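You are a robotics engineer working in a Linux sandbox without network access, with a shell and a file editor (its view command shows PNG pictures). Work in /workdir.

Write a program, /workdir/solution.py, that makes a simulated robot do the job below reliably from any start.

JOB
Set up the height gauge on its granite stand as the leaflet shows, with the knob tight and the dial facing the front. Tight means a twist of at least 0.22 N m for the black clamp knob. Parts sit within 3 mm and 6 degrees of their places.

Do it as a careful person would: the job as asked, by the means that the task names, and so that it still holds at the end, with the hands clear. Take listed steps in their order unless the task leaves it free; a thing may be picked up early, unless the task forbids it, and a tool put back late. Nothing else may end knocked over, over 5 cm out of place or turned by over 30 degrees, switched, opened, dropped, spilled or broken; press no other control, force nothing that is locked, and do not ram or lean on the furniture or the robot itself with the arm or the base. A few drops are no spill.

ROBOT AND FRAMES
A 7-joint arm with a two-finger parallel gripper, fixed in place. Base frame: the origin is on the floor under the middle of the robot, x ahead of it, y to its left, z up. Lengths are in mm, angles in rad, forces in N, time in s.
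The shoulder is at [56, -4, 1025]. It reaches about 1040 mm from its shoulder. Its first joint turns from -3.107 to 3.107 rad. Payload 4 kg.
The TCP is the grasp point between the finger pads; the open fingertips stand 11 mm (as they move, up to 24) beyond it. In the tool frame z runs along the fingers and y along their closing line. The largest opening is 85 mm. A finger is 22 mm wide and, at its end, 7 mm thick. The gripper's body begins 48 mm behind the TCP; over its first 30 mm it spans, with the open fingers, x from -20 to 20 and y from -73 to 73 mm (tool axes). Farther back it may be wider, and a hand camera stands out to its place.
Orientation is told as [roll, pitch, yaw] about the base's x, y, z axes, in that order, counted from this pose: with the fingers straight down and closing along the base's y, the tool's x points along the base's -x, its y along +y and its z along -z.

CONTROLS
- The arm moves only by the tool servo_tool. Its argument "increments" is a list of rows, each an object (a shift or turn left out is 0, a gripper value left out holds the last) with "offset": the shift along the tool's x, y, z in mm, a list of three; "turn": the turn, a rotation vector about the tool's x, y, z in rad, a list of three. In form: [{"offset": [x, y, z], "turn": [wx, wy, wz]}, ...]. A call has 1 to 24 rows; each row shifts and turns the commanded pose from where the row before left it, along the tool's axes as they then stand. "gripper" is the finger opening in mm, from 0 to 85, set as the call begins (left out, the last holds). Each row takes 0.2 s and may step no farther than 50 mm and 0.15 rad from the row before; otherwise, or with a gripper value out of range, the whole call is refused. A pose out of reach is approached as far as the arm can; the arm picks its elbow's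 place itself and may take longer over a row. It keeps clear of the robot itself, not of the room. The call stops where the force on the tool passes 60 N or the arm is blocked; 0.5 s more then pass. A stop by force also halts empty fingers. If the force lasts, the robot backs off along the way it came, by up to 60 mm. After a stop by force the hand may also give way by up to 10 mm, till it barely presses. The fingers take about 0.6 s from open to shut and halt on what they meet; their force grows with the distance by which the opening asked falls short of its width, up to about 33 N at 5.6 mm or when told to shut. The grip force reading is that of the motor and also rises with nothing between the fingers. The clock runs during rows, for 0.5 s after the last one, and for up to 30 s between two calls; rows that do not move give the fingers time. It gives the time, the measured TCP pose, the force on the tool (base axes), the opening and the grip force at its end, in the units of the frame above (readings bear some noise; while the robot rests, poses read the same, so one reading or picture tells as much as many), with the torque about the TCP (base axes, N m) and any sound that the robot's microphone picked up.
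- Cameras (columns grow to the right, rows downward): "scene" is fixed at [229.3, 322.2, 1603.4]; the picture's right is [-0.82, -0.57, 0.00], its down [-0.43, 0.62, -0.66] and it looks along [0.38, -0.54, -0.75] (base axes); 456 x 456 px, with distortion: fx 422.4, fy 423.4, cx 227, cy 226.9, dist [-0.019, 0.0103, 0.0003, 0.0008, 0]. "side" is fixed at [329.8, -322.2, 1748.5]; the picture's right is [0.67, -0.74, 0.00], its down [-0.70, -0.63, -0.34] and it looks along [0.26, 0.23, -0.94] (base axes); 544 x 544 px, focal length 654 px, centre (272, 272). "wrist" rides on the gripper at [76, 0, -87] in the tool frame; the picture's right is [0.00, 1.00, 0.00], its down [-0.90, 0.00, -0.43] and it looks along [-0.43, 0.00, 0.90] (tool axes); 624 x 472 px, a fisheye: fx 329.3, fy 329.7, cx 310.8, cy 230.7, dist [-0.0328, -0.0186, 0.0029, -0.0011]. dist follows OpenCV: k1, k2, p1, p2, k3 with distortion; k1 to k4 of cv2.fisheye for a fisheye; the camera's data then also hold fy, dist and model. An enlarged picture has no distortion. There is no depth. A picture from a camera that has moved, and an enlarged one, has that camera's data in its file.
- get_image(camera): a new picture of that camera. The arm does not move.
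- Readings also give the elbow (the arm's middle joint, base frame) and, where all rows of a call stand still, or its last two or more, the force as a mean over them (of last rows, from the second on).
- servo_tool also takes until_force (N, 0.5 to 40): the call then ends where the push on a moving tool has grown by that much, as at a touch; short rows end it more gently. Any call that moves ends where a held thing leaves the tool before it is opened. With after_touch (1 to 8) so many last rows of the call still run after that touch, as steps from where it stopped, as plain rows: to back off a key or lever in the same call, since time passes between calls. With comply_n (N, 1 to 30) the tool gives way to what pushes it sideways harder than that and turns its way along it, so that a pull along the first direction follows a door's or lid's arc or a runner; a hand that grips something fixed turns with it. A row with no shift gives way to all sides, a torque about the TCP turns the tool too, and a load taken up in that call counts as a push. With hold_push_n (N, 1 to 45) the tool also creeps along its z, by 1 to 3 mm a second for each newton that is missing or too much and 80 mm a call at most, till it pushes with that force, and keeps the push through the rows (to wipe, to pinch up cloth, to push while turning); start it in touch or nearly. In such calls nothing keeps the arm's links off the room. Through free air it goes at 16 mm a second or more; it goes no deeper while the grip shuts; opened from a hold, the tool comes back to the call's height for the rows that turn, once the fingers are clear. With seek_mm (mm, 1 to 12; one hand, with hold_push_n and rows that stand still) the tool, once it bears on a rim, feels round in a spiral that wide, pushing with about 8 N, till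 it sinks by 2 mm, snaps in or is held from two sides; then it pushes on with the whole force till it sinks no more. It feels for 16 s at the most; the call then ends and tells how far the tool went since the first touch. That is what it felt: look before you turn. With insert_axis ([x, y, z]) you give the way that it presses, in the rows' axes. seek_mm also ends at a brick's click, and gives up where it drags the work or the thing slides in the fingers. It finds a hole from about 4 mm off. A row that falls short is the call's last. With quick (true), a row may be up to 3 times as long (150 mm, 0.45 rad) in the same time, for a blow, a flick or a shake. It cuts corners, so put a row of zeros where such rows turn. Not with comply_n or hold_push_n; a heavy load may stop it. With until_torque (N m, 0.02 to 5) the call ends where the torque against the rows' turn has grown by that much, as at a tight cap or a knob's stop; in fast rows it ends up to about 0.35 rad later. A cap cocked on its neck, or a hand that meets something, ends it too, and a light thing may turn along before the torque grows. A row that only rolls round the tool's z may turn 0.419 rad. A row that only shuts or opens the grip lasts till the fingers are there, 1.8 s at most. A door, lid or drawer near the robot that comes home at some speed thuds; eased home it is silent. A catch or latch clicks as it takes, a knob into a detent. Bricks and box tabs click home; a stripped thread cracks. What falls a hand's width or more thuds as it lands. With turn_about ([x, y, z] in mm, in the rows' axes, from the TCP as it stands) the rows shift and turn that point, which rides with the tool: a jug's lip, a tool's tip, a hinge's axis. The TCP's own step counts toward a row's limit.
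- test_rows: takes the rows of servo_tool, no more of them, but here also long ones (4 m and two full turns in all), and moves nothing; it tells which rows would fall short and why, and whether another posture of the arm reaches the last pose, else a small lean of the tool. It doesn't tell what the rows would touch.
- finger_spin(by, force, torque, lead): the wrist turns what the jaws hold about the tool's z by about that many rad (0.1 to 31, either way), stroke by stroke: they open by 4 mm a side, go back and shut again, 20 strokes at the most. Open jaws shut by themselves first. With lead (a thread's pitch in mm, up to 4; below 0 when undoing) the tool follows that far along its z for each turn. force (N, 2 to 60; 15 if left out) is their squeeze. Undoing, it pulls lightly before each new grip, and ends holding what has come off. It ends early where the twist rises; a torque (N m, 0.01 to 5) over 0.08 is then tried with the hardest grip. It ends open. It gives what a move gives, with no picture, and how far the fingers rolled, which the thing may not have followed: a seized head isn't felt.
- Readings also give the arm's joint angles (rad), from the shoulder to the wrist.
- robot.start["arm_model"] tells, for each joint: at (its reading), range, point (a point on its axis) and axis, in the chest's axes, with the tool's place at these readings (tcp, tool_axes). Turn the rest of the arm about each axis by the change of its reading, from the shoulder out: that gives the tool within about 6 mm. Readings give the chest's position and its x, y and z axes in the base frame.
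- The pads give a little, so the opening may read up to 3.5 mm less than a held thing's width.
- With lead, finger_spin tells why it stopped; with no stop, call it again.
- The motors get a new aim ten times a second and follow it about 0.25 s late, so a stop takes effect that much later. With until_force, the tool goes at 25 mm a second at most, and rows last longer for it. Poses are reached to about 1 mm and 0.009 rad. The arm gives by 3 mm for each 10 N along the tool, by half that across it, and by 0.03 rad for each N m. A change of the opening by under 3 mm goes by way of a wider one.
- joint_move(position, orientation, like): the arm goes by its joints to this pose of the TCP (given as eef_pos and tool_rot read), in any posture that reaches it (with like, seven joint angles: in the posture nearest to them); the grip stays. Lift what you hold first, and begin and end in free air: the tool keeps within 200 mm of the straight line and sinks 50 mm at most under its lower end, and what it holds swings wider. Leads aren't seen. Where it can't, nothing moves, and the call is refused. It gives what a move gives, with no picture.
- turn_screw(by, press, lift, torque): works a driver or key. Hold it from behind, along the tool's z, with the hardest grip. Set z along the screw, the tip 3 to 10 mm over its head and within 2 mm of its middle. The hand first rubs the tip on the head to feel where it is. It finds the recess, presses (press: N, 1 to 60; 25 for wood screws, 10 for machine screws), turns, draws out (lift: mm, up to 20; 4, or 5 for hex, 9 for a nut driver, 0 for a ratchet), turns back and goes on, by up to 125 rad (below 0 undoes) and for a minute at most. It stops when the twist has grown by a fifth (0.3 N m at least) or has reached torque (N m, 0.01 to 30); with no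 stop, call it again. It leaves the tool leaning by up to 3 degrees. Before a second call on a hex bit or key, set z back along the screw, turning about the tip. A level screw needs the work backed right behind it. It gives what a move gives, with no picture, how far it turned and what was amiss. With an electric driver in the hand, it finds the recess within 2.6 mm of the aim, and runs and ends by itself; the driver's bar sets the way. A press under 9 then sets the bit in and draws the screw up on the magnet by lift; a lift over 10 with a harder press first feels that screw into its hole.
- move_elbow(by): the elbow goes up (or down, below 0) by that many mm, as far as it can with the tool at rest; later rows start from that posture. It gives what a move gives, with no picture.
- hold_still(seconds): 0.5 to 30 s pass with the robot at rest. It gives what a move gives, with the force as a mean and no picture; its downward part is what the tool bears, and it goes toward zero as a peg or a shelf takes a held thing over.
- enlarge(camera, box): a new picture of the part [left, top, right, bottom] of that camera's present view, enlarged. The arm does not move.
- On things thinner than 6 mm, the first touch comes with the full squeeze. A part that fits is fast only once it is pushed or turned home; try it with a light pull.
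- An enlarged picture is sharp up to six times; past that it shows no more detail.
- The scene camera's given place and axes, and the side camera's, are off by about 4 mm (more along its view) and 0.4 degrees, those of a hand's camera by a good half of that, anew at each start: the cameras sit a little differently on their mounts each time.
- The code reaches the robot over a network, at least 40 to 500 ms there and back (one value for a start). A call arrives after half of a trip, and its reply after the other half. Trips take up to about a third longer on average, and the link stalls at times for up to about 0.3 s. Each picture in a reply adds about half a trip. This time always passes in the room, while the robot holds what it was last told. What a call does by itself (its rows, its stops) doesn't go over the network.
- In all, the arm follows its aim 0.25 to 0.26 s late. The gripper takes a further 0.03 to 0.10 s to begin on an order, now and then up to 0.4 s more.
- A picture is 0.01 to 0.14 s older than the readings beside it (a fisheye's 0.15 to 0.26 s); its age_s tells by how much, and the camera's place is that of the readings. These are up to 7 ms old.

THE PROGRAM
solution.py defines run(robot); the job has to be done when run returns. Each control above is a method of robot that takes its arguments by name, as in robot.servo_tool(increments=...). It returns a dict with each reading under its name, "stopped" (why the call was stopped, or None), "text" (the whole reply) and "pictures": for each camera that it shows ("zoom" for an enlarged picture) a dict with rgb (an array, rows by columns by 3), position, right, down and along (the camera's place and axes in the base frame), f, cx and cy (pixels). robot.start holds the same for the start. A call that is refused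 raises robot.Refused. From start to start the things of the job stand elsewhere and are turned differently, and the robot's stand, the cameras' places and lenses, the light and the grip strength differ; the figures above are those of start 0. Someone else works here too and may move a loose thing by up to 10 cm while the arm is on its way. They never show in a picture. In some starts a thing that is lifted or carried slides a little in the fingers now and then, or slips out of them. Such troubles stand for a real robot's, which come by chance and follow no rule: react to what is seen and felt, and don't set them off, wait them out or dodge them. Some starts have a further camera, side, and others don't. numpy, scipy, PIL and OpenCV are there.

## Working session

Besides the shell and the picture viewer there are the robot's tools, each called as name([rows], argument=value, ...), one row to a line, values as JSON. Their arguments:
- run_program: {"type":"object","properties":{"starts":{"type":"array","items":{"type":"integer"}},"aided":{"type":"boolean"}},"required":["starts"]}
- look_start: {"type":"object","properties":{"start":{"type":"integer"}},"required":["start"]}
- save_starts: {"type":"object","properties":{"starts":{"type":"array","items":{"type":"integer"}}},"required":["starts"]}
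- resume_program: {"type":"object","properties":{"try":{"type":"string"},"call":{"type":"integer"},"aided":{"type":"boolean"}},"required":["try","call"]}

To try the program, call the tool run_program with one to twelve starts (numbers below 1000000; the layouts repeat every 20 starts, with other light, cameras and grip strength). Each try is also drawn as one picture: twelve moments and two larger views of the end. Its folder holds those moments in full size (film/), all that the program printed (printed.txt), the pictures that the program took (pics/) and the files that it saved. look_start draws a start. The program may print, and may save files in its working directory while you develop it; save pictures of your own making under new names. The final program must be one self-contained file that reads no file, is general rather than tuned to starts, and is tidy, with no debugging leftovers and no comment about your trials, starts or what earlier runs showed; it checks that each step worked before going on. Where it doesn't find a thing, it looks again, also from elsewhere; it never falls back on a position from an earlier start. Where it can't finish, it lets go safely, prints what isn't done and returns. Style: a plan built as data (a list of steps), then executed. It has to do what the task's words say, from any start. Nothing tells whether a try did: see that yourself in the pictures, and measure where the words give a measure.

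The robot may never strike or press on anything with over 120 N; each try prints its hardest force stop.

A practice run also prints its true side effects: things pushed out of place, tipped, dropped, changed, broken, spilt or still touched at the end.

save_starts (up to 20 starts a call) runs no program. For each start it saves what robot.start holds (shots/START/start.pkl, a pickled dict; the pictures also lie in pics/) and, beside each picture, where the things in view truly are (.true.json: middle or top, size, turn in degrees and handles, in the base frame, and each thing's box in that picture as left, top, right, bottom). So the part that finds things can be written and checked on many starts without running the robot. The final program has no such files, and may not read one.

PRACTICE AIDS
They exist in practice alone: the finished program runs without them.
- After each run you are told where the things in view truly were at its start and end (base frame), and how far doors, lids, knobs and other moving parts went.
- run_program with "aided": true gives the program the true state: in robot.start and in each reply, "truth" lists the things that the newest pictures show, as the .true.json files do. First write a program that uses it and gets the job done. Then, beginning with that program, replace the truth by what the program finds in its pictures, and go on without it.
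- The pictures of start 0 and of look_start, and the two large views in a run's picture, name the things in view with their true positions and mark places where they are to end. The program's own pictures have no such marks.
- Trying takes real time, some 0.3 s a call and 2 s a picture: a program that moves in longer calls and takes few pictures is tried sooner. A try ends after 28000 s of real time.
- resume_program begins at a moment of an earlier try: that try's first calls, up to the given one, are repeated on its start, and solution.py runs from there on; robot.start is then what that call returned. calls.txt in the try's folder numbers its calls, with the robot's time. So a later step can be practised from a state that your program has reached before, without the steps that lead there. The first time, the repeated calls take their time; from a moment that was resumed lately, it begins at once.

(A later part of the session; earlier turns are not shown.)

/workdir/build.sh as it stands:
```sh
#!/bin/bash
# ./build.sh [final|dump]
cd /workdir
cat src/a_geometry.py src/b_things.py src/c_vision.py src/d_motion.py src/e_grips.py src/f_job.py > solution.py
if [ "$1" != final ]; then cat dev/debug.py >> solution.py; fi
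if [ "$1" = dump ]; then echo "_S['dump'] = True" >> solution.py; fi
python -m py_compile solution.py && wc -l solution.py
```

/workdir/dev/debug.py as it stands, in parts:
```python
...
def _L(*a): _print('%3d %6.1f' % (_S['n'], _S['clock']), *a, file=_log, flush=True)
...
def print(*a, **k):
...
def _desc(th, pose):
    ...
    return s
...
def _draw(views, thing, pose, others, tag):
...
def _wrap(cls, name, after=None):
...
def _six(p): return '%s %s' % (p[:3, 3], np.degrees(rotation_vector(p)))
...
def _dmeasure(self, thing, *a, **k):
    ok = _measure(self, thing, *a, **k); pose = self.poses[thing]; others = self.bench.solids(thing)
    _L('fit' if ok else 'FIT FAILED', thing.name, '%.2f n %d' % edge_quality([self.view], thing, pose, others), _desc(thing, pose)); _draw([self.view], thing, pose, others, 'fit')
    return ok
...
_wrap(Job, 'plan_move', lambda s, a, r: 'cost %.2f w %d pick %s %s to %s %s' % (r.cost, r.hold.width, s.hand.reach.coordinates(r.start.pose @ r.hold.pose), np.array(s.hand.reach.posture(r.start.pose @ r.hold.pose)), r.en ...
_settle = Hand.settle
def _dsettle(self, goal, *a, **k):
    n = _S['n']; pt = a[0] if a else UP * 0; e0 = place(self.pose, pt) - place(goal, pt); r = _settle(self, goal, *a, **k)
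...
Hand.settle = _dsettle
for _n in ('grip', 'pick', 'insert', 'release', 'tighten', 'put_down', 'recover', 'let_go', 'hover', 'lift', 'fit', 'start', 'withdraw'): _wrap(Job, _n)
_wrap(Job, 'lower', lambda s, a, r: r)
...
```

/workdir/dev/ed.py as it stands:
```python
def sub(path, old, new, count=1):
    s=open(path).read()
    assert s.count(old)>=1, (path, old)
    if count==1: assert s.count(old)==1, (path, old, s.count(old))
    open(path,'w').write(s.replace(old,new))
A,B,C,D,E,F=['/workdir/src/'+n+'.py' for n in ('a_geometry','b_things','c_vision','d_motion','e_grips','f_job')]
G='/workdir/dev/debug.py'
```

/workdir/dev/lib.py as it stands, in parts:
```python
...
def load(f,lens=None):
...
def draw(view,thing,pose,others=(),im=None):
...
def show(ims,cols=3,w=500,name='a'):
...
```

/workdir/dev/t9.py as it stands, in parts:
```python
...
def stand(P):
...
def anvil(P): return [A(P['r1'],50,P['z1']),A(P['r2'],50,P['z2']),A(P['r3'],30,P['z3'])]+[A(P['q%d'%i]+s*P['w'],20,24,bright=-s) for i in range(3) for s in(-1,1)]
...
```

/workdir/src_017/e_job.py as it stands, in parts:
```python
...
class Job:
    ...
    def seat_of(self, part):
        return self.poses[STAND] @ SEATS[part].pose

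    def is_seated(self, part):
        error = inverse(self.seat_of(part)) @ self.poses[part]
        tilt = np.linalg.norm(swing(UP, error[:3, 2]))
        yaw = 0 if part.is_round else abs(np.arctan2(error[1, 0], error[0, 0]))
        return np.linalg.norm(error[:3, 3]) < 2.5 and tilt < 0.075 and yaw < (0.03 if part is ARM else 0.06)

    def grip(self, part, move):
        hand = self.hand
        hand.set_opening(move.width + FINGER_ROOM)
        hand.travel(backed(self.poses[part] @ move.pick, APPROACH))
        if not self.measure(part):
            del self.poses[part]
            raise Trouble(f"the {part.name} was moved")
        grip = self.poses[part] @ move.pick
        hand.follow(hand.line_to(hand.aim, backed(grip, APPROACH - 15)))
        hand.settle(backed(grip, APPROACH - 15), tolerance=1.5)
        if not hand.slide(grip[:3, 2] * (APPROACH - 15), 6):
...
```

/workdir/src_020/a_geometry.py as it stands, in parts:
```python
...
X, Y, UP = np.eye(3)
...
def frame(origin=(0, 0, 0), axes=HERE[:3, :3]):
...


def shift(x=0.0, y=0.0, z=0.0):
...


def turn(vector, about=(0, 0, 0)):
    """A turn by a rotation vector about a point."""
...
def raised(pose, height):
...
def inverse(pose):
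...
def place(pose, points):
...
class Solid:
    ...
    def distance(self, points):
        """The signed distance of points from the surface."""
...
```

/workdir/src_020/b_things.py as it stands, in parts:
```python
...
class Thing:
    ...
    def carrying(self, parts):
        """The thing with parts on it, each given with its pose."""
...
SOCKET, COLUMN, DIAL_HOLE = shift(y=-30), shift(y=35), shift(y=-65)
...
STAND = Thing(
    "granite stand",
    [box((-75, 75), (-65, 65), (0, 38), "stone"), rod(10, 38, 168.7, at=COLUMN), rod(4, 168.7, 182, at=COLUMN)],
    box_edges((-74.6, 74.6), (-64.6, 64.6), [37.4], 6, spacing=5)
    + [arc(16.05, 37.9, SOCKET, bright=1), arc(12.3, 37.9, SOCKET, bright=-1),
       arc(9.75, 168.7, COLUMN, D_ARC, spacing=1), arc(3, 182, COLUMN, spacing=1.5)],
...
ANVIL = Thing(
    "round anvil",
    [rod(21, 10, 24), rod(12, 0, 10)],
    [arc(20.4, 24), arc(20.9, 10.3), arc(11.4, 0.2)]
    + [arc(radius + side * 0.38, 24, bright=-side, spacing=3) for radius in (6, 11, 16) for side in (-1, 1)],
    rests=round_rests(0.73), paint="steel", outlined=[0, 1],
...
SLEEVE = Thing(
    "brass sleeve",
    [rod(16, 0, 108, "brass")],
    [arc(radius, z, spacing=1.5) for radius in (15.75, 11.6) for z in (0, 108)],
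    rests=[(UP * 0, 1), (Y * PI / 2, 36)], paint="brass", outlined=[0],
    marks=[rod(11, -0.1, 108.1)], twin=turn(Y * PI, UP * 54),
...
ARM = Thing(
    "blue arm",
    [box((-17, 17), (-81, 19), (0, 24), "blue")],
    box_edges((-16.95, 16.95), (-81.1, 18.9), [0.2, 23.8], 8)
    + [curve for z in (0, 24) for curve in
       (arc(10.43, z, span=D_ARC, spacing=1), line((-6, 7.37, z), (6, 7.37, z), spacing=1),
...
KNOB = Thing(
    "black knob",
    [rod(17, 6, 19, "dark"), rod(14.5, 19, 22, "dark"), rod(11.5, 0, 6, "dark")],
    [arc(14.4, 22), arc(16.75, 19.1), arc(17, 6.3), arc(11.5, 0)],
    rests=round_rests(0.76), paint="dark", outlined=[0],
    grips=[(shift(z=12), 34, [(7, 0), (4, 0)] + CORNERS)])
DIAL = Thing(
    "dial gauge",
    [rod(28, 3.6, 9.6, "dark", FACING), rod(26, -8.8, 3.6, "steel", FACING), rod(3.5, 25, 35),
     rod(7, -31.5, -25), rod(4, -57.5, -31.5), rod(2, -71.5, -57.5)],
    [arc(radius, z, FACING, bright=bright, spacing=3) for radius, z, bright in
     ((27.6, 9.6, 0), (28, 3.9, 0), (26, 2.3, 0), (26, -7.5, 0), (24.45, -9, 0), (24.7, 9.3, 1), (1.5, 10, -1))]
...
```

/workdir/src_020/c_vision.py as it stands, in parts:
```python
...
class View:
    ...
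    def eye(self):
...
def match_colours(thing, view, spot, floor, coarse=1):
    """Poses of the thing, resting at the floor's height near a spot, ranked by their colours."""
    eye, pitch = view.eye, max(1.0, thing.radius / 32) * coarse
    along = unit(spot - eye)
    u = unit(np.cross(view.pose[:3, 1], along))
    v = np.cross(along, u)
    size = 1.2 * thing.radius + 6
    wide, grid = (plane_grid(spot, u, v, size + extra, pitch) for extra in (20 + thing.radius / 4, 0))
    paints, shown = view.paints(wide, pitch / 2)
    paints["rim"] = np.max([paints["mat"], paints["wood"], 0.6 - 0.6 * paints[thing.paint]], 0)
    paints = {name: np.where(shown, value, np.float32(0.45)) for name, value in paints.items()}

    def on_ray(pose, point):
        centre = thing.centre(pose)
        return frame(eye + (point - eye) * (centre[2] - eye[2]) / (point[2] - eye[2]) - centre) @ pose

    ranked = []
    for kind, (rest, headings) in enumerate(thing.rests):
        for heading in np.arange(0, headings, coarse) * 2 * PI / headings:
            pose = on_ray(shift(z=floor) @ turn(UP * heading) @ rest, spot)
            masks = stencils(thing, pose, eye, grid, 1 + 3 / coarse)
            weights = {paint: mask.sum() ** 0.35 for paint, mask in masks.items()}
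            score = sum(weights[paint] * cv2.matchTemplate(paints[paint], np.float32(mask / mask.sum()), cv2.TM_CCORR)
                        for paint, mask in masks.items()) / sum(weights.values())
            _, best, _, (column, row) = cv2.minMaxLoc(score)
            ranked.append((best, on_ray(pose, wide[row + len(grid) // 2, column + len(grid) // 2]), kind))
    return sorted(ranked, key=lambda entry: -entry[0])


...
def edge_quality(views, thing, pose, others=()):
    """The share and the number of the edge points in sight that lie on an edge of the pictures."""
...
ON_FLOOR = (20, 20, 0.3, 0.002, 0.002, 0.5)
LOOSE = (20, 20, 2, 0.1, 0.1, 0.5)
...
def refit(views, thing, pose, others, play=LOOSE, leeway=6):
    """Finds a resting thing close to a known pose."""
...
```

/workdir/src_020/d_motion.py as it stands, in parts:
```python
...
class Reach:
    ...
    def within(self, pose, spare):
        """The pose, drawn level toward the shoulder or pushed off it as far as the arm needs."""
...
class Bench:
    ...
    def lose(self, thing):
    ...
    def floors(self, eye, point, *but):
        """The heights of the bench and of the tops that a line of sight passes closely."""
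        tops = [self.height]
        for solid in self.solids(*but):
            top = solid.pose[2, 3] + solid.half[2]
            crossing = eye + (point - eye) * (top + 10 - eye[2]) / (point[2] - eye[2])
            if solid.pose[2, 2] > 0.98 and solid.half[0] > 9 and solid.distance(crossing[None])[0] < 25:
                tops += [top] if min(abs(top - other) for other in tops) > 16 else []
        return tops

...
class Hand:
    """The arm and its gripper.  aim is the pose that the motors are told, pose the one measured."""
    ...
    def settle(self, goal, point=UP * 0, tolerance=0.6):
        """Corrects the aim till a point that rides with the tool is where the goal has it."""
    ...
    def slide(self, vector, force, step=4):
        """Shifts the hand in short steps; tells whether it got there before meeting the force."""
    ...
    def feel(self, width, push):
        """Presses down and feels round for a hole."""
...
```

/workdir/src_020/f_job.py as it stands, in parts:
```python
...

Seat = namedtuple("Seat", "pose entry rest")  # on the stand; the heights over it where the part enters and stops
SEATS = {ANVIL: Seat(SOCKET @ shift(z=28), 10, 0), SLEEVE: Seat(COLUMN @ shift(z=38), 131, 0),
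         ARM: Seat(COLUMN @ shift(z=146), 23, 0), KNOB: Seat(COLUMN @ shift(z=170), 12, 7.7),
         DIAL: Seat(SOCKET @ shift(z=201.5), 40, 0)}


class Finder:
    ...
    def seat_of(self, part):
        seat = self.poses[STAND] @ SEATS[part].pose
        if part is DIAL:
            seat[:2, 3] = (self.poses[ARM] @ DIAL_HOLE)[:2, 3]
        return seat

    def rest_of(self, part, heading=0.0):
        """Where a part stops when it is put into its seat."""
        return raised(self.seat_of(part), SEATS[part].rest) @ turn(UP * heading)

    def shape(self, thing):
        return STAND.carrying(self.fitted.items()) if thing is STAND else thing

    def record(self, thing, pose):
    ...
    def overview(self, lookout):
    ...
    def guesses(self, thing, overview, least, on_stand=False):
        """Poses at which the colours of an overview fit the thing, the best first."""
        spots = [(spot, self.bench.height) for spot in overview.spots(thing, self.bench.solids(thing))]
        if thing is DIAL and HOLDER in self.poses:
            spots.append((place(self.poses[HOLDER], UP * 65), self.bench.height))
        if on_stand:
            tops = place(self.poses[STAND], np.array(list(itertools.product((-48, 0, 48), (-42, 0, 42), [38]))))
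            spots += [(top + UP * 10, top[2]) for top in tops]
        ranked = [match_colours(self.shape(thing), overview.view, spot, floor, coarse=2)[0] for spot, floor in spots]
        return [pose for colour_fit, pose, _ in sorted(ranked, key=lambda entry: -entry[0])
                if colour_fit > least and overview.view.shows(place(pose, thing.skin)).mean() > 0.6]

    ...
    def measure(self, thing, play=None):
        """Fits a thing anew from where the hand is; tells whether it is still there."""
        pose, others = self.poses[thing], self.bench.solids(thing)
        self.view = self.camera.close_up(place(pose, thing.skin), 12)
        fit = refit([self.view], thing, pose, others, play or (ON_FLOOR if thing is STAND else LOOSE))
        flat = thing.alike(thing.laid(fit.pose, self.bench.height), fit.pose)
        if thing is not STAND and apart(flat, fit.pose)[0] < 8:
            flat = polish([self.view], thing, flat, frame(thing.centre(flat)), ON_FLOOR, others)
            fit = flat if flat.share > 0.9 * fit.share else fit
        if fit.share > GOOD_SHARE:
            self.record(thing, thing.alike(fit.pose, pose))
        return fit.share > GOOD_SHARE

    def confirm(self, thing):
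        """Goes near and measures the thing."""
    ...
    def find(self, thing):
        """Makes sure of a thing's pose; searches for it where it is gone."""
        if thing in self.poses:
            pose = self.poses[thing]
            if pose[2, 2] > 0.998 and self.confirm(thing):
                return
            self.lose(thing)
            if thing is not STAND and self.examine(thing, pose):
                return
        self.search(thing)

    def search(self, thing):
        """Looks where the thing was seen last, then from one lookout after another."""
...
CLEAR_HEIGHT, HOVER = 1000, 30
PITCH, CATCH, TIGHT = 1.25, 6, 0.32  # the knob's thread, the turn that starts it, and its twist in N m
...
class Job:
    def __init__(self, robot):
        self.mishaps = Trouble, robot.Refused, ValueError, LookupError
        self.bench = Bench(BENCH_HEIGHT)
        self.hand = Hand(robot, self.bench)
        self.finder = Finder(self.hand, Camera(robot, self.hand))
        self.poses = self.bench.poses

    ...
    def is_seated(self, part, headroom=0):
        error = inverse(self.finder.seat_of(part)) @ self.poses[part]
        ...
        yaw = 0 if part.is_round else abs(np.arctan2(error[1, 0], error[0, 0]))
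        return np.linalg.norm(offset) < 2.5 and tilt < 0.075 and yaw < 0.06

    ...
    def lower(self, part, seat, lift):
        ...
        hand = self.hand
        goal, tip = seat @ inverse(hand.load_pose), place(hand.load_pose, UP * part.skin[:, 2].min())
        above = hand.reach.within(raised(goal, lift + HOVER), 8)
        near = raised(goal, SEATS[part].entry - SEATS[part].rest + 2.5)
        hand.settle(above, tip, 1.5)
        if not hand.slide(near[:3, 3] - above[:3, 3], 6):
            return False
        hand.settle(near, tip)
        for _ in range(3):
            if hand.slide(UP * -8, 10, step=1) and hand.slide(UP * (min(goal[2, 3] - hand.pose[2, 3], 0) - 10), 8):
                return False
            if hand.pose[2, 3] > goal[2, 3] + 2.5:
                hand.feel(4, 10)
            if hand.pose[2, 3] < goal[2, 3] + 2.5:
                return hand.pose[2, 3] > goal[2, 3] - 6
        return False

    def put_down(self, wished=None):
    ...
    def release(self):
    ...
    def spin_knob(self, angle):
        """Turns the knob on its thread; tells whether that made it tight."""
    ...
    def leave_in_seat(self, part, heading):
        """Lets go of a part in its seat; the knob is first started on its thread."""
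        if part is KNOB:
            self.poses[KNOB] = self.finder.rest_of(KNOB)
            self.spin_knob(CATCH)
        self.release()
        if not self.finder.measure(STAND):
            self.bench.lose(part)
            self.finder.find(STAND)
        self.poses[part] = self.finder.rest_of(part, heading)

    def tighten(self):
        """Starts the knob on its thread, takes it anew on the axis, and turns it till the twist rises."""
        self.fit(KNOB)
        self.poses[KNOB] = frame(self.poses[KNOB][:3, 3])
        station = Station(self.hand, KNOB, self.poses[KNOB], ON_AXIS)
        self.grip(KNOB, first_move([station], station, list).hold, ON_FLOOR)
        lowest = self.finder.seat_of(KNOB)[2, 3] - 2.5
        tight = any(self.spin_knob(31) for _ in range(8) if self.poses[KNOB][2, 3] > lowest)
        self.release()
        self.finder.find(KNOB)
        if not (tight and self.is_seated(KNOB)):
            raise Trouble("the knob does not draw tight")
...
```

View /workdir/pics/m.png

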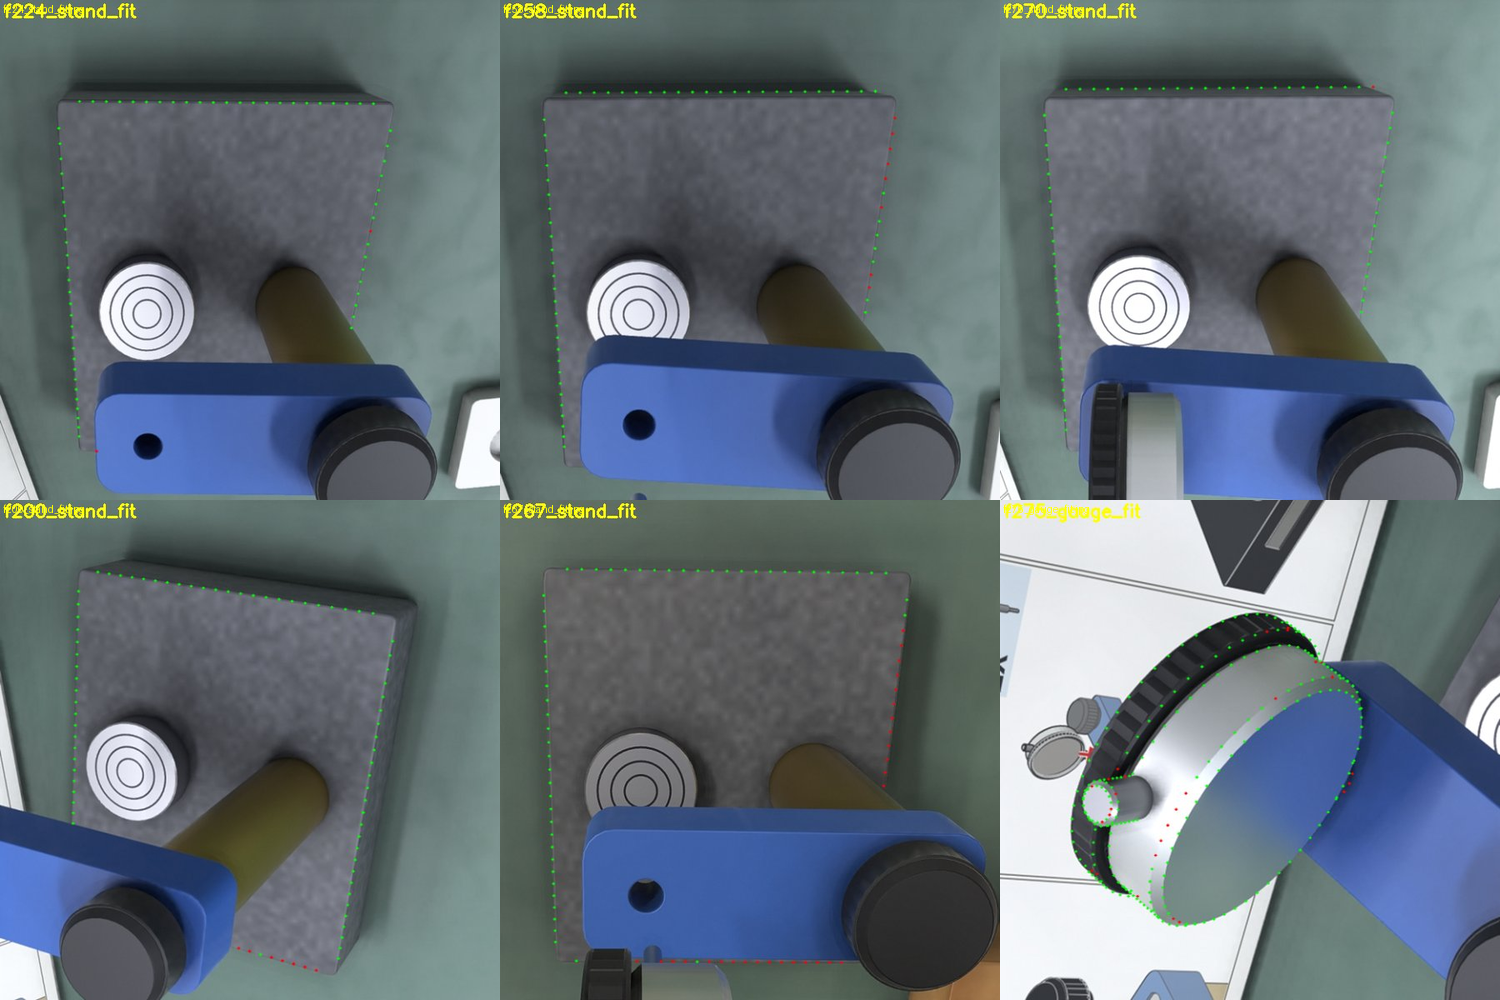

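```bash
cd /workdir && cat > /tmp/e1.py <<'EOF'
exec(open('/workdir/dev/ed.py').read())
# floors / match_colours guards
sub(D, """            if solid.pose[2, 2] > 0.98 and solid.half[0] > 9 and solid.distance(crossing[None])[0] < 25:
""", """            is_floor = solid.pose[2, 2] > 0.98 and solid.half[0] > 11 and top < eye[2] - 100
            if is_floor and solid.distance(crossing[None])[0] < 25:
""")
sub(C, """            weights = {paint: mask.sum() ** 0.35 for paint, mask in masks.items()}
""", """            weights = {paint: mask.sum() ** 0.35 for paint, mask in masks.items()}
            if not weights:
                continue
""")
sub(F, """        ranked = [match_colours(self.shape(thing), overview.view, spot, floor, coarse=2)[0] for spot, floor in spots]
""", """        ranked = [entry for spot, floor in spots
                  for entry in match_colours(self.shape(thing), overview.view, spot, floor, coarse=2)[:1]]
""")
sub(F, "Trouble, robot.Refused, ValueError, LookupError", "Trouble, robot.Refused, ValueError, LookupError, ArithmeticError, cv2.error")
sub(F, "pose[2, 2] > 0.998 and self.confirm(thing)", "pose[2, 2] > 0.99 and self.confirm(thing)")
# seats
sub(F, """Seat = namedtuple("Seat", "pose entry rest")  # on the stand; the heights over it where the part enters and stops
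SEATS = {ANVIL: Seat(SOCKET @ shift(z=28), 10, 0), SLEEVE: Seat(COLUMN @ shift(z=38), 131, 0),
         ARM: Seat(COLUMN @ shift(z=146), 23, 0), KNOB: Seat(COLUMN @ shift(z=170), 12, 7.7),
         DIAL: Seat(SOCKET @ shift(z=201.5), 40, 0)}
""", """# A part's pose on the stand; how far over it the part stops when it is put in; and how far
# over that stop the part passes into its hole.
Seat = namedtuple("Seat", "pose rest entries")
SEATS = {ANVIL: Seat(SOCKET @ shift(z=28), 0, [10]), SLEEVE: Seat(COLUMN @ shift(z=38), 0, [131]),
         ARM: Seat(COLUMN @ shift(z=146), 0, [23]), KNOB: Seat(COLUMN @ shift(z=170), 7.7, [4.3]),
         DIAL: Seat(SOCKET @ shift(z=201.5), 0, [40, 26])}
""")
sub(F, """        seat = self.poses[STAND] @ SEATS[part].pose
        if part is DIAL:
            seat[:2, 3] = (self.poses[ARM] @ DIAL_HOLE)[:2, 3]
        return seat

    def rest_of(self, part, heading=0.0):
        \"\"\"Where a part stops when it is put into its seat.\"\"\"
        return raised(self.seat_of(part), SEATS[part].rest) @ turn(UP * heading)

    def shape(self, thing):
        return STAND.carrying(self.fitted.items()) if thing is STAND else thing
""", """        return self.poses[STAND] @ SEATS[part].pose

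    def rest_of(self, part, heading=0.0):
        \"\"\"Where a part stops when it is put into its seat.\"\"\"
        pose = raised(self.seat_of(part), SEATS[part].rest) @ turn(UP * heading)
        if part is DIAL:
            pose[:2, 3] = (self.poses[ARM] @ DIAL_HOLE)[:2, 3]
        return pose

    def shape(self, thing):
        return STAND.carrying(self.fitted.items()) if thing is STAND else thing

    def landmarks(self, thing):
        \"\"\"The shape to measure.  Once they hide its socket and column, anvil and knob mark the stand.\"\"\"
        if thing is STAND and KNOB in self.fitted:
            return STAND.carrying((part, SEATS[part].pose) for part in (ANVIL, KNOB))
        return thing
""")
sub(F, """        fit = refit([self.view], thing, pose, others, play or (ON_FLOOR if thing is STAND else LOOSE))
""", """        fit = refit([self.view], self.landmarks(thing), pose, others, play or (ON_FLOOR if thing is STAND else LOOSE))
""")
sub(F, """        above = hand.reach.within(raised(goal, lift + HOVER), 8)
        near = raised(goal, SEATS[part].entry - SEATS[part].rest + 2.5)
        hand.settle(above, tip, 1.5)
        if not hand.slide(near[:3, 3] - above[:3, 3], 6):
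            return False
        hand.settle(near, tip)
        for _ in range(3):
            if hand.slide(UP * -8, 10, step=1) and hand.slide(UP * (min(goal[2, 3] - hand.pose[2, 3], 0) - 10), 8):
                return False
            if hand.pose[2, 3] > goal[2, 3] + 2.5:
                hand.feel(4, 10)
            if hand.pose[2, 3] < goal[2, 3] + 2.5:
                return hand.pose[2, 3] > goal[2, 3] - 6
        return False
""", """        stops = [hand.reach.within(raised(goal, lift + HOVER), 8)]
        stops += [raised(goal, entry + 2.5) for entry in SEATS[part].entries]
        hand.settle(stops[0], tip, 1.5)
        for last, stop in zip(stops, stops[1:]):
            if not hand.slide(stop[:3, 3] - last[:3, 3], 6):
                return False
            hand.settle(stop, tip)
        home = goal[2, 3] + min(SEATS[part].entries[-1] - 1.8, 4.5)
        for _ in range(3):
            if hand.slide(UP * -8, 10, step=1) and hand.slide(UP * (min(goal[2, 3] - hand.pose[2, 3], 0) - 10), 8):
                return False
            if hand.pose[2, 3] > home:
                hand.feel(4, 10)
            if hand.pose[2, 3] < home:
                return hand.pose[2, 3] > goal[2, 3] - 6
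        return False
""")
sub(F, """        \"\"\"Lets go of a part in its seat; the knob is first started on its thread.\"\"\"
        if part is KNOB:
            self.poses[KNOB] = self.finder.rest_of(KNOB)
            self.spin_knob(CATCH)
        self.release()
        if not self.finder.measure(STAND):
            self.bench.lose(part)
            self.finder.find(STAND)
        self.poses[part] = self.finder.rest_of(part, heading)
""", """        \"\"\"Lets go of a part in its seat; the knob is first started on its thread.\"\"\"
        finder = self.finder
        if part is KNOB:
            self.poses[KNOB] = finder.rest_of(KNOB)
            self.spin_knob(CATCH)
        if part is DIAL:
            self.centre_dial()
        self.release()
        if not finder.measure(STAND):
            self.bench.lose(part)
            finder.find(STAND)
        self.poses[part] = finder.rest_of(part, heading)

    def centre_dial(self):
        \"\"\"The arm has play on the column: the held dial gauge swings it to right over the anvil.\"\"\"
        hand, across = self.hand, self.poses[STAND][:3, 0]
        collar = place(hand.load_pose, UP * -31.5)
        error = (self.finder.seat_of(DIAL)[:3, 3] - place(hand.pose, collar)) @ across
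        hand.settle(frame(across * error) @ hand.pose, collar, 0.7)
        self.finder.record(ARM, self.finder.seat_of(ARM))
""")
sub(F, "return np.linalg.norm(offset) < 2.5 and tilt < 0.075 and yaw < 0.06", "return np.linalg.norm(offset * [1, 1, 0.7]) < 2 and tilt < 0.075 and yaw < 0.06")
sub(G, "_L('fit' if ok else 'FIT FAILED', thing.name, '%.2f n %d' % edge_quality([self.view], thing, pose, others), _desc(thing, pose)); _draw([self.view], thing, pose, others, 'fit')",
 "sh = self.landmarks(thing); _L('fit' if ok else 'FIT FAILED', thing.name, '%.2f n %d' % edge_quality([self.view], sh, pose, others), _desc(thing, pose)); _draw([self.view], sh, pose, others, 'fit')")
sub(G, "for _n in ('grip',", "for _n in ('centre_dial', 'grip',")
EOF
python /tmp/e1.py && ./build.sh dump && cat dev/lib.py && grep -ah "END" runs/020_start*/log.txt | grep -a "gauge\|arm" | cut -c1-90; grep -a -A12 ">> release" runs/020_start6[0-3]/log.txt | grep -a "fit [rbd]" | cut -c6-140 | head -40
```

```text
1835 solution.py
import pickle,sys,time,glob
exec(''.join(open(f'/workdir/src/{n}.py').read() for n in ('a_geometry','b_things','c_vision','d_motion','e_grips','f_job')))
from PIL import Image
np.set_printoptions(suppress=True,linewidth=200,precision=2)
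TH={t.name:t for t in (STAND,ANVIL,ARM,KNOB,DIAL,SLEEVE,HOLDER,TILE)}
def load(f,lens=None):
    d=pickle.load(open(f,'rb'))
    if lens is None: lens=Lens(); lens.mount=d['mount']; lens.mat=d['mat']
    if 'pictures' not in d: d['pictures'],d['hands']=[d['picture']],[d['hand']]
    d['views']=[View(p,lens,[Solid(*s) for s in h]) for p,h in zip(d['pictures'],d['hands'])]; d['view']=d['views'][0]; d['others']=[Solid(*s) for s in d['others']]; d['thing']=TH[d['thing']]
    return d
def six(p): return '%s %s'%(p[:3,3],1000*rotation_vector(p))
def draw(view,thing,pose,others=(),im=None):
    im=np.array(view.picture['rgb']).copy() if im is None else im
    pts,n,g,seen=edge_gaps(view,thing,pose,1.2,others)
    for p,ok in zip(view.project(pts),seen&(np.abs(g)<.45)): cv2.circle(im,(int(p[0]*16),int(p[1]*16)),18,(0,255,0) if ok else (255,0,0),-1,cv2.LINE_AA,4)
    return im
def show(ims,cols=3,w=500,name='a'):
    ims=[cv2.resize(i,(w,w),interpolation=cv2.INTER_AREA) for i in ims]
    while len(ims)%cols: ims.append(ims[0]*0)
    Image.fromarray(np.vstack([np.hstack(ims[i:i+cols]) for i in range(0,len(ims),cols)])).save(f'/workdir/pics/{name}.png')
245  681.4 END blue arm [ 0.69  0.24 -0.17] [ 0.05  0.01 -0.55]
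245  681.4 END dial gauge [-0.42  0.34  0.32] [-0.01  0.04  0.06]
273  663.0 END blue arm [ 0.17  0.27 -0.1 ] [ 0.   -0.04 -0.42]
273  663.0 END dial gauge [0.56 0.73 0.76] [0.05 0.12 0.09]
247  685.1 END blue arm [ 0.22  0.9  -0.02] [ 0.01  0.01 -0.36]
247  685.1 END dial gauge [ 0.23 -0.02  1.  ] [0.   0.14 0.28]
267  633.3 END blue arm [ 0.32  0.13 -0.05] [ 0.02 -0.04 -0.42]
267  633.3 END dial gauge [-0.83  0.49  1.47] [ 0.09 -0.11  0.07]
267  672.1 END blue arm [-0.16  0.63 -0.21] [ 0.   -0.03 -0.39]
267  672.1 END dial gauge [ 0.17 -0.25  1.17] [0.03 0.17 0.47]
235  585.4 END blue arm [-0.41  0.54 -0.16] [ 0.01 -0.04 -0.49]
235  585.4 END dial gauge [ 0.83 -0.87  0.48] [-0.31 -0.07  0.43]
316  788.5 END blue arm [0.26 0.89 0.03] [-0.01  0.04 -0.4 ]
316  788.5 END dial gauge [-0.33  0.21  1.31] [-0.06  0.1  -0.52]
 44   86.3 END blue arm [ -95.16   72.23 -146.11] [  -0.94    0.94 -129.59]
 44   86.3 END dial gauge [ -52.59 -240.13 -121.55] [  -0.39    0.54 -155.27]
265  719.5 END blue arm [ 0.34  0.62 -0.22] [ 0.01 -0.02 -0.37]
265  719.5 END dial gauge [-0.36 -0.33  0.74] [-0.18 -0.02 -0.2 ]
276  642.0 END blue arm [ 1.7   0.08 -0.3 ] [ 0.02  0.03 -3.84]
276  642.0 END dial gauge [ 0.21 -0.26  0.93] [ 0.13 -0.05 -0.64]
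262  670.5 END blue arm [-0.17  0.34 -0.09] [ 0.    0.   -0.41]
262  670.5 END dial gauge [-0.27  0.64  0.78] [ 0.09  0.05 -0.28]
328  784.0 END blue arm [-0.32  0.29 -0.17] [ 0.   -0.03 -0.52]
328  784.0 END dial gauge [ 0.24 -0.1   0.6 ] [ 0.07 -0.08 -0.13]
020_start60/log.txt- 75  165.1 fit round anvil 0.93 n 239 [681.21 -94.95 780.05] yaw 102.8 tilt 0.1 | true [682.0, -95.0, 780.0] -50.0 
020_start60/log.txt- 75  165.1 >> fit brass sleeve
020_start60/log.txt-107  224.7 fit brass sleeve 0.98 n 147 [ 617.32 -110.12  830.9 ] yaw 103.0 tilt 0.6 | true [618.0, -110.0, 832.0] -
020_start60/log.txt-107  224.7 >> fit blue arm
020_start60/log.txt-112  236.8 fit blue arm 1.00 n 208 [ 600.37 -365.76  752.3 ] yaw -95.8 tilt 0.0 | true [601.0, -366.0, 752.0] -96.0
020_start60/log.txt-149  308.8 fit blue arm 0.97 n 201 [ 648.72 -102.68  896.95] yaw 102.8 tilt 2.0 | true [649.0, -103.0, 897.0] 103.0
020_start60/log.txt-149  308.8 >> fit black knob
020_start60/log.txt-153  316.6 fit black knob 1.00 n 147 [ 532.24 -233.87  751.41] yaw -0.3 tilt 0.0 | true [533.0, -234.0, 751.0] -99.
020_start60/log.txt-186  391.9 fit black knob 0.96 n 141 [ 617.63 -110.12  927.38] yaw 103.0 tilt 1.1 | true [618.0, -110.0, 927.0] -77
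020_start60/log.txt-190  396.9 fit black knob 0.97 n 142 [ 617.67 -109.87  927.24] yaw 0.0 tilt 0.0 | true [618.0, -110.0, 927.0] -77.0
020_start60/log.txt-201  574.6 fit black knob 0.96 n 141 [ 617.58 -109.61  920.5 ] yaw 0.0 tilt 0.8 | true [618.0, -110.0, 921.0] -117.
020_start60/log.txt-205  581.2 fit blue arm 0.99 n 139 [ 647.2  -102.93  898.49] yaw 102.4 tilt 0.1 | true [648.0, -103.0, 898.0] 102.0
020_start60/log.txt-205  581.2 >> fit dial gauge
020_start60/log.txt-244  676.0 fit dial gauge 0.93 n 247 [681.24 -95.78 923.95] yaw 103.1 tilt 0.0 | true [682.0, -96.0, 923.0] 103.0 0
020_start61/log.txt- 53   99.5 >> fit round anvil
020_start61/log.txt- 97  176.8 fit round anvil 0.87 n 223 [520.04  -0.28 780.14] yaw -96.5 tilt 0.1 | true [520.0, -1.0, 780.0] 29.0 0
020_start61/log.txt- 97  176.8 >> fit brass sleeve
020_start61/log.txt-118  213.0 >> fit brass sleeve
020_start61/log.txt-155  288.4 fit brass sleeve 0.97 n 146 [583.99  -7.98 830.59] yaw -96.5 tilt 0.6 | true [584.0, -8.0, 832.0] -179.0
020_start61/log.txt-155  288.4 >> fit blue arm
020_start61/log.txt-158  293.1 fit blue arm 1.00 n 208 [387.84  -7.23 751.65] yaw -106.6 tilt 0.0 | true [388.0, -7.0, 752.0] -107.0 0
020_start61/log.txt-184  332.6 fit blue arm 0.99 n 206 [554.61  -3.87 897.4 ] yaw -96.6 tilt 2.4 | true [554.0, -4.0, 897.0] -97.0 2
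020_start61/log.txt-184  332.6 >> fit black knob
020_start61/log.txt-187  338.1 fit black knob 0.98 n 144 [ 425.7  -210.35  750.64] yaw 5.9 tilt 0.0 | true [426.0, -210.0, 751.0] -104.
020_start61/log.txt-216  407.0 fit black knob 0.95 n 141 [584.75  -7.66 926.61] yaw -96.5 tilt 0.7 | true [585.0, -8.0, 927.0] -67.0 0
020_start61/log.txt-220  411.6 fit black knob 0.92 n 135 [584.78  -7.82 926.59] yaw 0.0 tilt 0.0 | true [585.0, -8.0, 927.0] -67.0 0
020_start61/log.txt-231  587.4 fit black knob 0.95 n 139 [584.95  -7.98 920.06] yaw 0.0 tilt 0.7 | true [585.0, -8.0, 921.0] -117.0 0
020_start61/log.txt-236  596.3 fit blue arm 0.99 n 139 [554.43  -4.36 897.72] yaw -97.1 tilt 0.2 | true [554.0, -4.0, 898.0] -97.0 0
020_start61/log.txt-236  596.3 >> fit dial gauge
020_start61/log.txt-272  660.4 fit dial gauge 0.93 n 247 [520.75  -0.38 923.85] yaw -96.5 tilt 0.0 | true [521.0, 0.0, 923.0] -96.0 0
020_start62/log.txt- 85  185.9 fit round anvil 0.89 n 229 [468.79 -32.3  780.18] yaw -92.2 tilt 0.2 | true [470.0, -33.0, 780.0] -79.0 
020_start62/log.txt- 85  185.9 >> fit brass sleeve
020_start62/log.txt-118  257.3 fit brass sleeve 0.97 n 147 [533.73 -35.17 831.36] yaw -92.2 tilt 0.7 | true [534.0, -35.0, 832.0] 53.0 
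020_start62/log.txt-118  257.3 >> fit blue arm
020_start62/log.txt-122  264.7 fit blue arm 1.00 n 201 [370.12 -83.53 752.11] yaw 165.9 tilt 0.0 | true [371.0, -84.0, 752.0] 166.0 0
020_start62/log.txt-152  324.1 fit blue arm 0.99 n 173 [503.64 -33.79 898.02] yaw -92.3 tilt 2.3 | true [504.0, -34.0, 897.0] -92.0 2
020_start62/log.txt-152  324.1 >> fit black knob
020_start62/log.txt-156  331.5 fit black knob 0.97 n 142 [ 499.72 -162.49  750.98] yaw 0.1 tilt 0.0 | true [500.0, -163.0, 751.0] -36.0
020_start62/log.txt-188  416.8 fit black knob 0.97 n 142 [534.55 -35.2  927.38] yaw -92.2 tilt 0.7 | true [535.0, -35.0, 927.0] 65.0 0
020_start62/log.txt-192  422.6 fit black knob 0.93 n 137 [534.29 -35.24 927.36] yaw 0.0 tilt 0.0 | true [535.0, -35.0, 927.0] 65.0 0
```

```bash
cd /workdir && cat > /tmp/e2.py <<'EOF'
exec(open('/workdir/dev/ed.py').read())
sub(F, "return np.linalg.norm(offset * [1, 1, 0.7]) < 2 and tilt < 0.075 and yaw < 0.06", "return np.linalg.norm(offset) < (2 if part is DIAL else 2.5) and tilt < 0.075 and yaw < 0.06")
sub(F, "shift(z=201.5)", "shift(z=202)")
sub(G, "_settle = Hand.settle\n", "_wrap(Job, 'is_seated', lambda s, a, r: '%s %s' % (r, _six(inverse(s.finder.seat_of(a[0])) @ s.poses[a[0]])))\n_settle = Hand.settle\n")
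EOF
python /tmp/e2.py; cat > dev/t18.py <<'EOF'
exec(open('/workdir/dev/lib.py').read())
import re,os
ims=[]
for d0 in sorted(glob.glob('/workdir/runs/020_start*')):
    log=open(d0+'/log.txt').read()
    m=re.search(r'^ *(\d+) .*>> fit dial gauge',log,re.M)
    if not m: continue
    n0=int(m.group(1)); out=[]
    for f in sorted(glob.glob(d0+'/f*_stand_fit.pkl')):
        n=int(os.path.basename(f)[1:4])
        if n<n0-1: continue
        d=load(f); t=d['T']['granite gauge stand']; true=frame(t['centre'])@turn(UP*np.radians(t['yaw']))@shift(z=-91)
        true[2,3]=d['pose'][2,3]
        sh=STAND.carrying((p,SEATS[p].pose) for p in (ANVIL,KNOB))
        fit=refit(d['views'],sh,d['pose'],d['others'],ON_FLOOR)
        e=lambda p:(inverse(true)@p@SOCKET)[:2,3]-[0,-30]
        out.append('%d %s>%s %.2f'%(n,np.round(e(d['pose']),1),np.round(e(fit.pose),1),fit.share))
        if '71' in d0: ims.append(draw(d['view'],sh,fit.pose,d['others']))
    print(d0[-2:],' | '.join(out))
show(ims[-3:])
EOF
python dev/t18.py
```

```text
60 204 [-0.   0.2]>[0.2 0.1] 0.94 | 230 [-0.3  0.1]>[ 0.2 -0.2] 0.89 | 239 [-0.1  0. ]>[ 0.4 -0. ] 0.90
61 235 [ 0.4 -0.1]>[0.4 0.3] 0.78 | 256 [ 0.2 -0.1]>[0.3 0.2] 0.85 | 261 [-0.1 -0.1]>[0.1 0.2] 0.85 | 269 [-0.  -0.2]>[0.2 0.1] 0.85
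62 208 [-0.4 -0.4]>[-0.4 -0.5] 0.91 | 233 [-0.7 -0.9]>[-0.9 -1.1] 0.85 | 242 [-0.7 -0.7]>[-0.9 -0.9] 0.87
63 227 [-0.7  0.2]>[-0.8  0.3] 0.89 | 248 [-0.9  0.6]>[-0.8  0.7] 0.88 | 253 [-1.   0.5]>[-0.9  0.7] 0.88 | 263 [-0.9  0.5]>[-0.7  0.5] 0.87
65 226 [-1.3 -1.5]>[-1.3 -1.4] 0.87 | 248 [-0.5 -1.2]>[-0.8 -1.4] 0.93 | 262 [-0.6 -0.8]>[-0.9 -1. ] 0.94
66 197 [ 0.2 -1.2]>[ 0.2 -0.9] 0.85 | 217 [ 0.3 -0.5]>[ 0.4 -0.1] 0.89 | 228 [-0.  -0.7]>[ 0.1 -0.3] 0.89
67 230 [-0.1  0.2]>[-0.6  0.3] 0.88 | 251 [-0.2  0.4]>[-0.6  0.6] 0.80 | 267 [-0.4  0.2]>[-0.8  0.4] 0.76 | 282 [ 0.3 -0.2]>[-0. -0.] 0.82 | 302 [ 0.5 -0.2]>[0.1 0. ] 0.81 | 311 [ 0.5 -0.5]>[ 0.1 -0.2] 0.83
69 225 [ 0.4 -0.9]>[ 0.3 -0.4] 0.85 | 248 [-0.2 -0.5]>[-0.6  0.1] 0.78 | 259 [ 0.2 -0.6]>[-0.3 -0.1] 0.78
71 200 [-0.4 -0.5]>[-0.6 -0.4] 0.89 | 224 [-0.4  0.7]>[-1.   0.6] 0.87 | 236 [-0.7  0.6]>[-1.2  0.6] 0.89 | 258 [-2.8  0.6]>[-1.3  0.5] 0.83 | 270 [-3.7  0.3]>[-1.   0.5] 0.92
75 219 [ 0.1 -0.4]>[-0.1  0.3] 0.81 | 242 [ 0.2 -0.4]>[0.1 0.2] 0.77 | 247 [ 0.3 -0.3]>[0.  0.4] 0.83 | 258 [ 0.1 -0.5]>[-0.2  0.1] 0.83
76 291 [ 0.5 -0.3]>[ 0.4 -0.3] 0.84 | 314 [1.  0.2]>[0.6 0.1] 0.82 | 323 [0.6 0.3]>[0.3 0.3] 0.84
```

```bash
cd /workdir && ./build.sh dump
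```

```text
1836 solution.py
```

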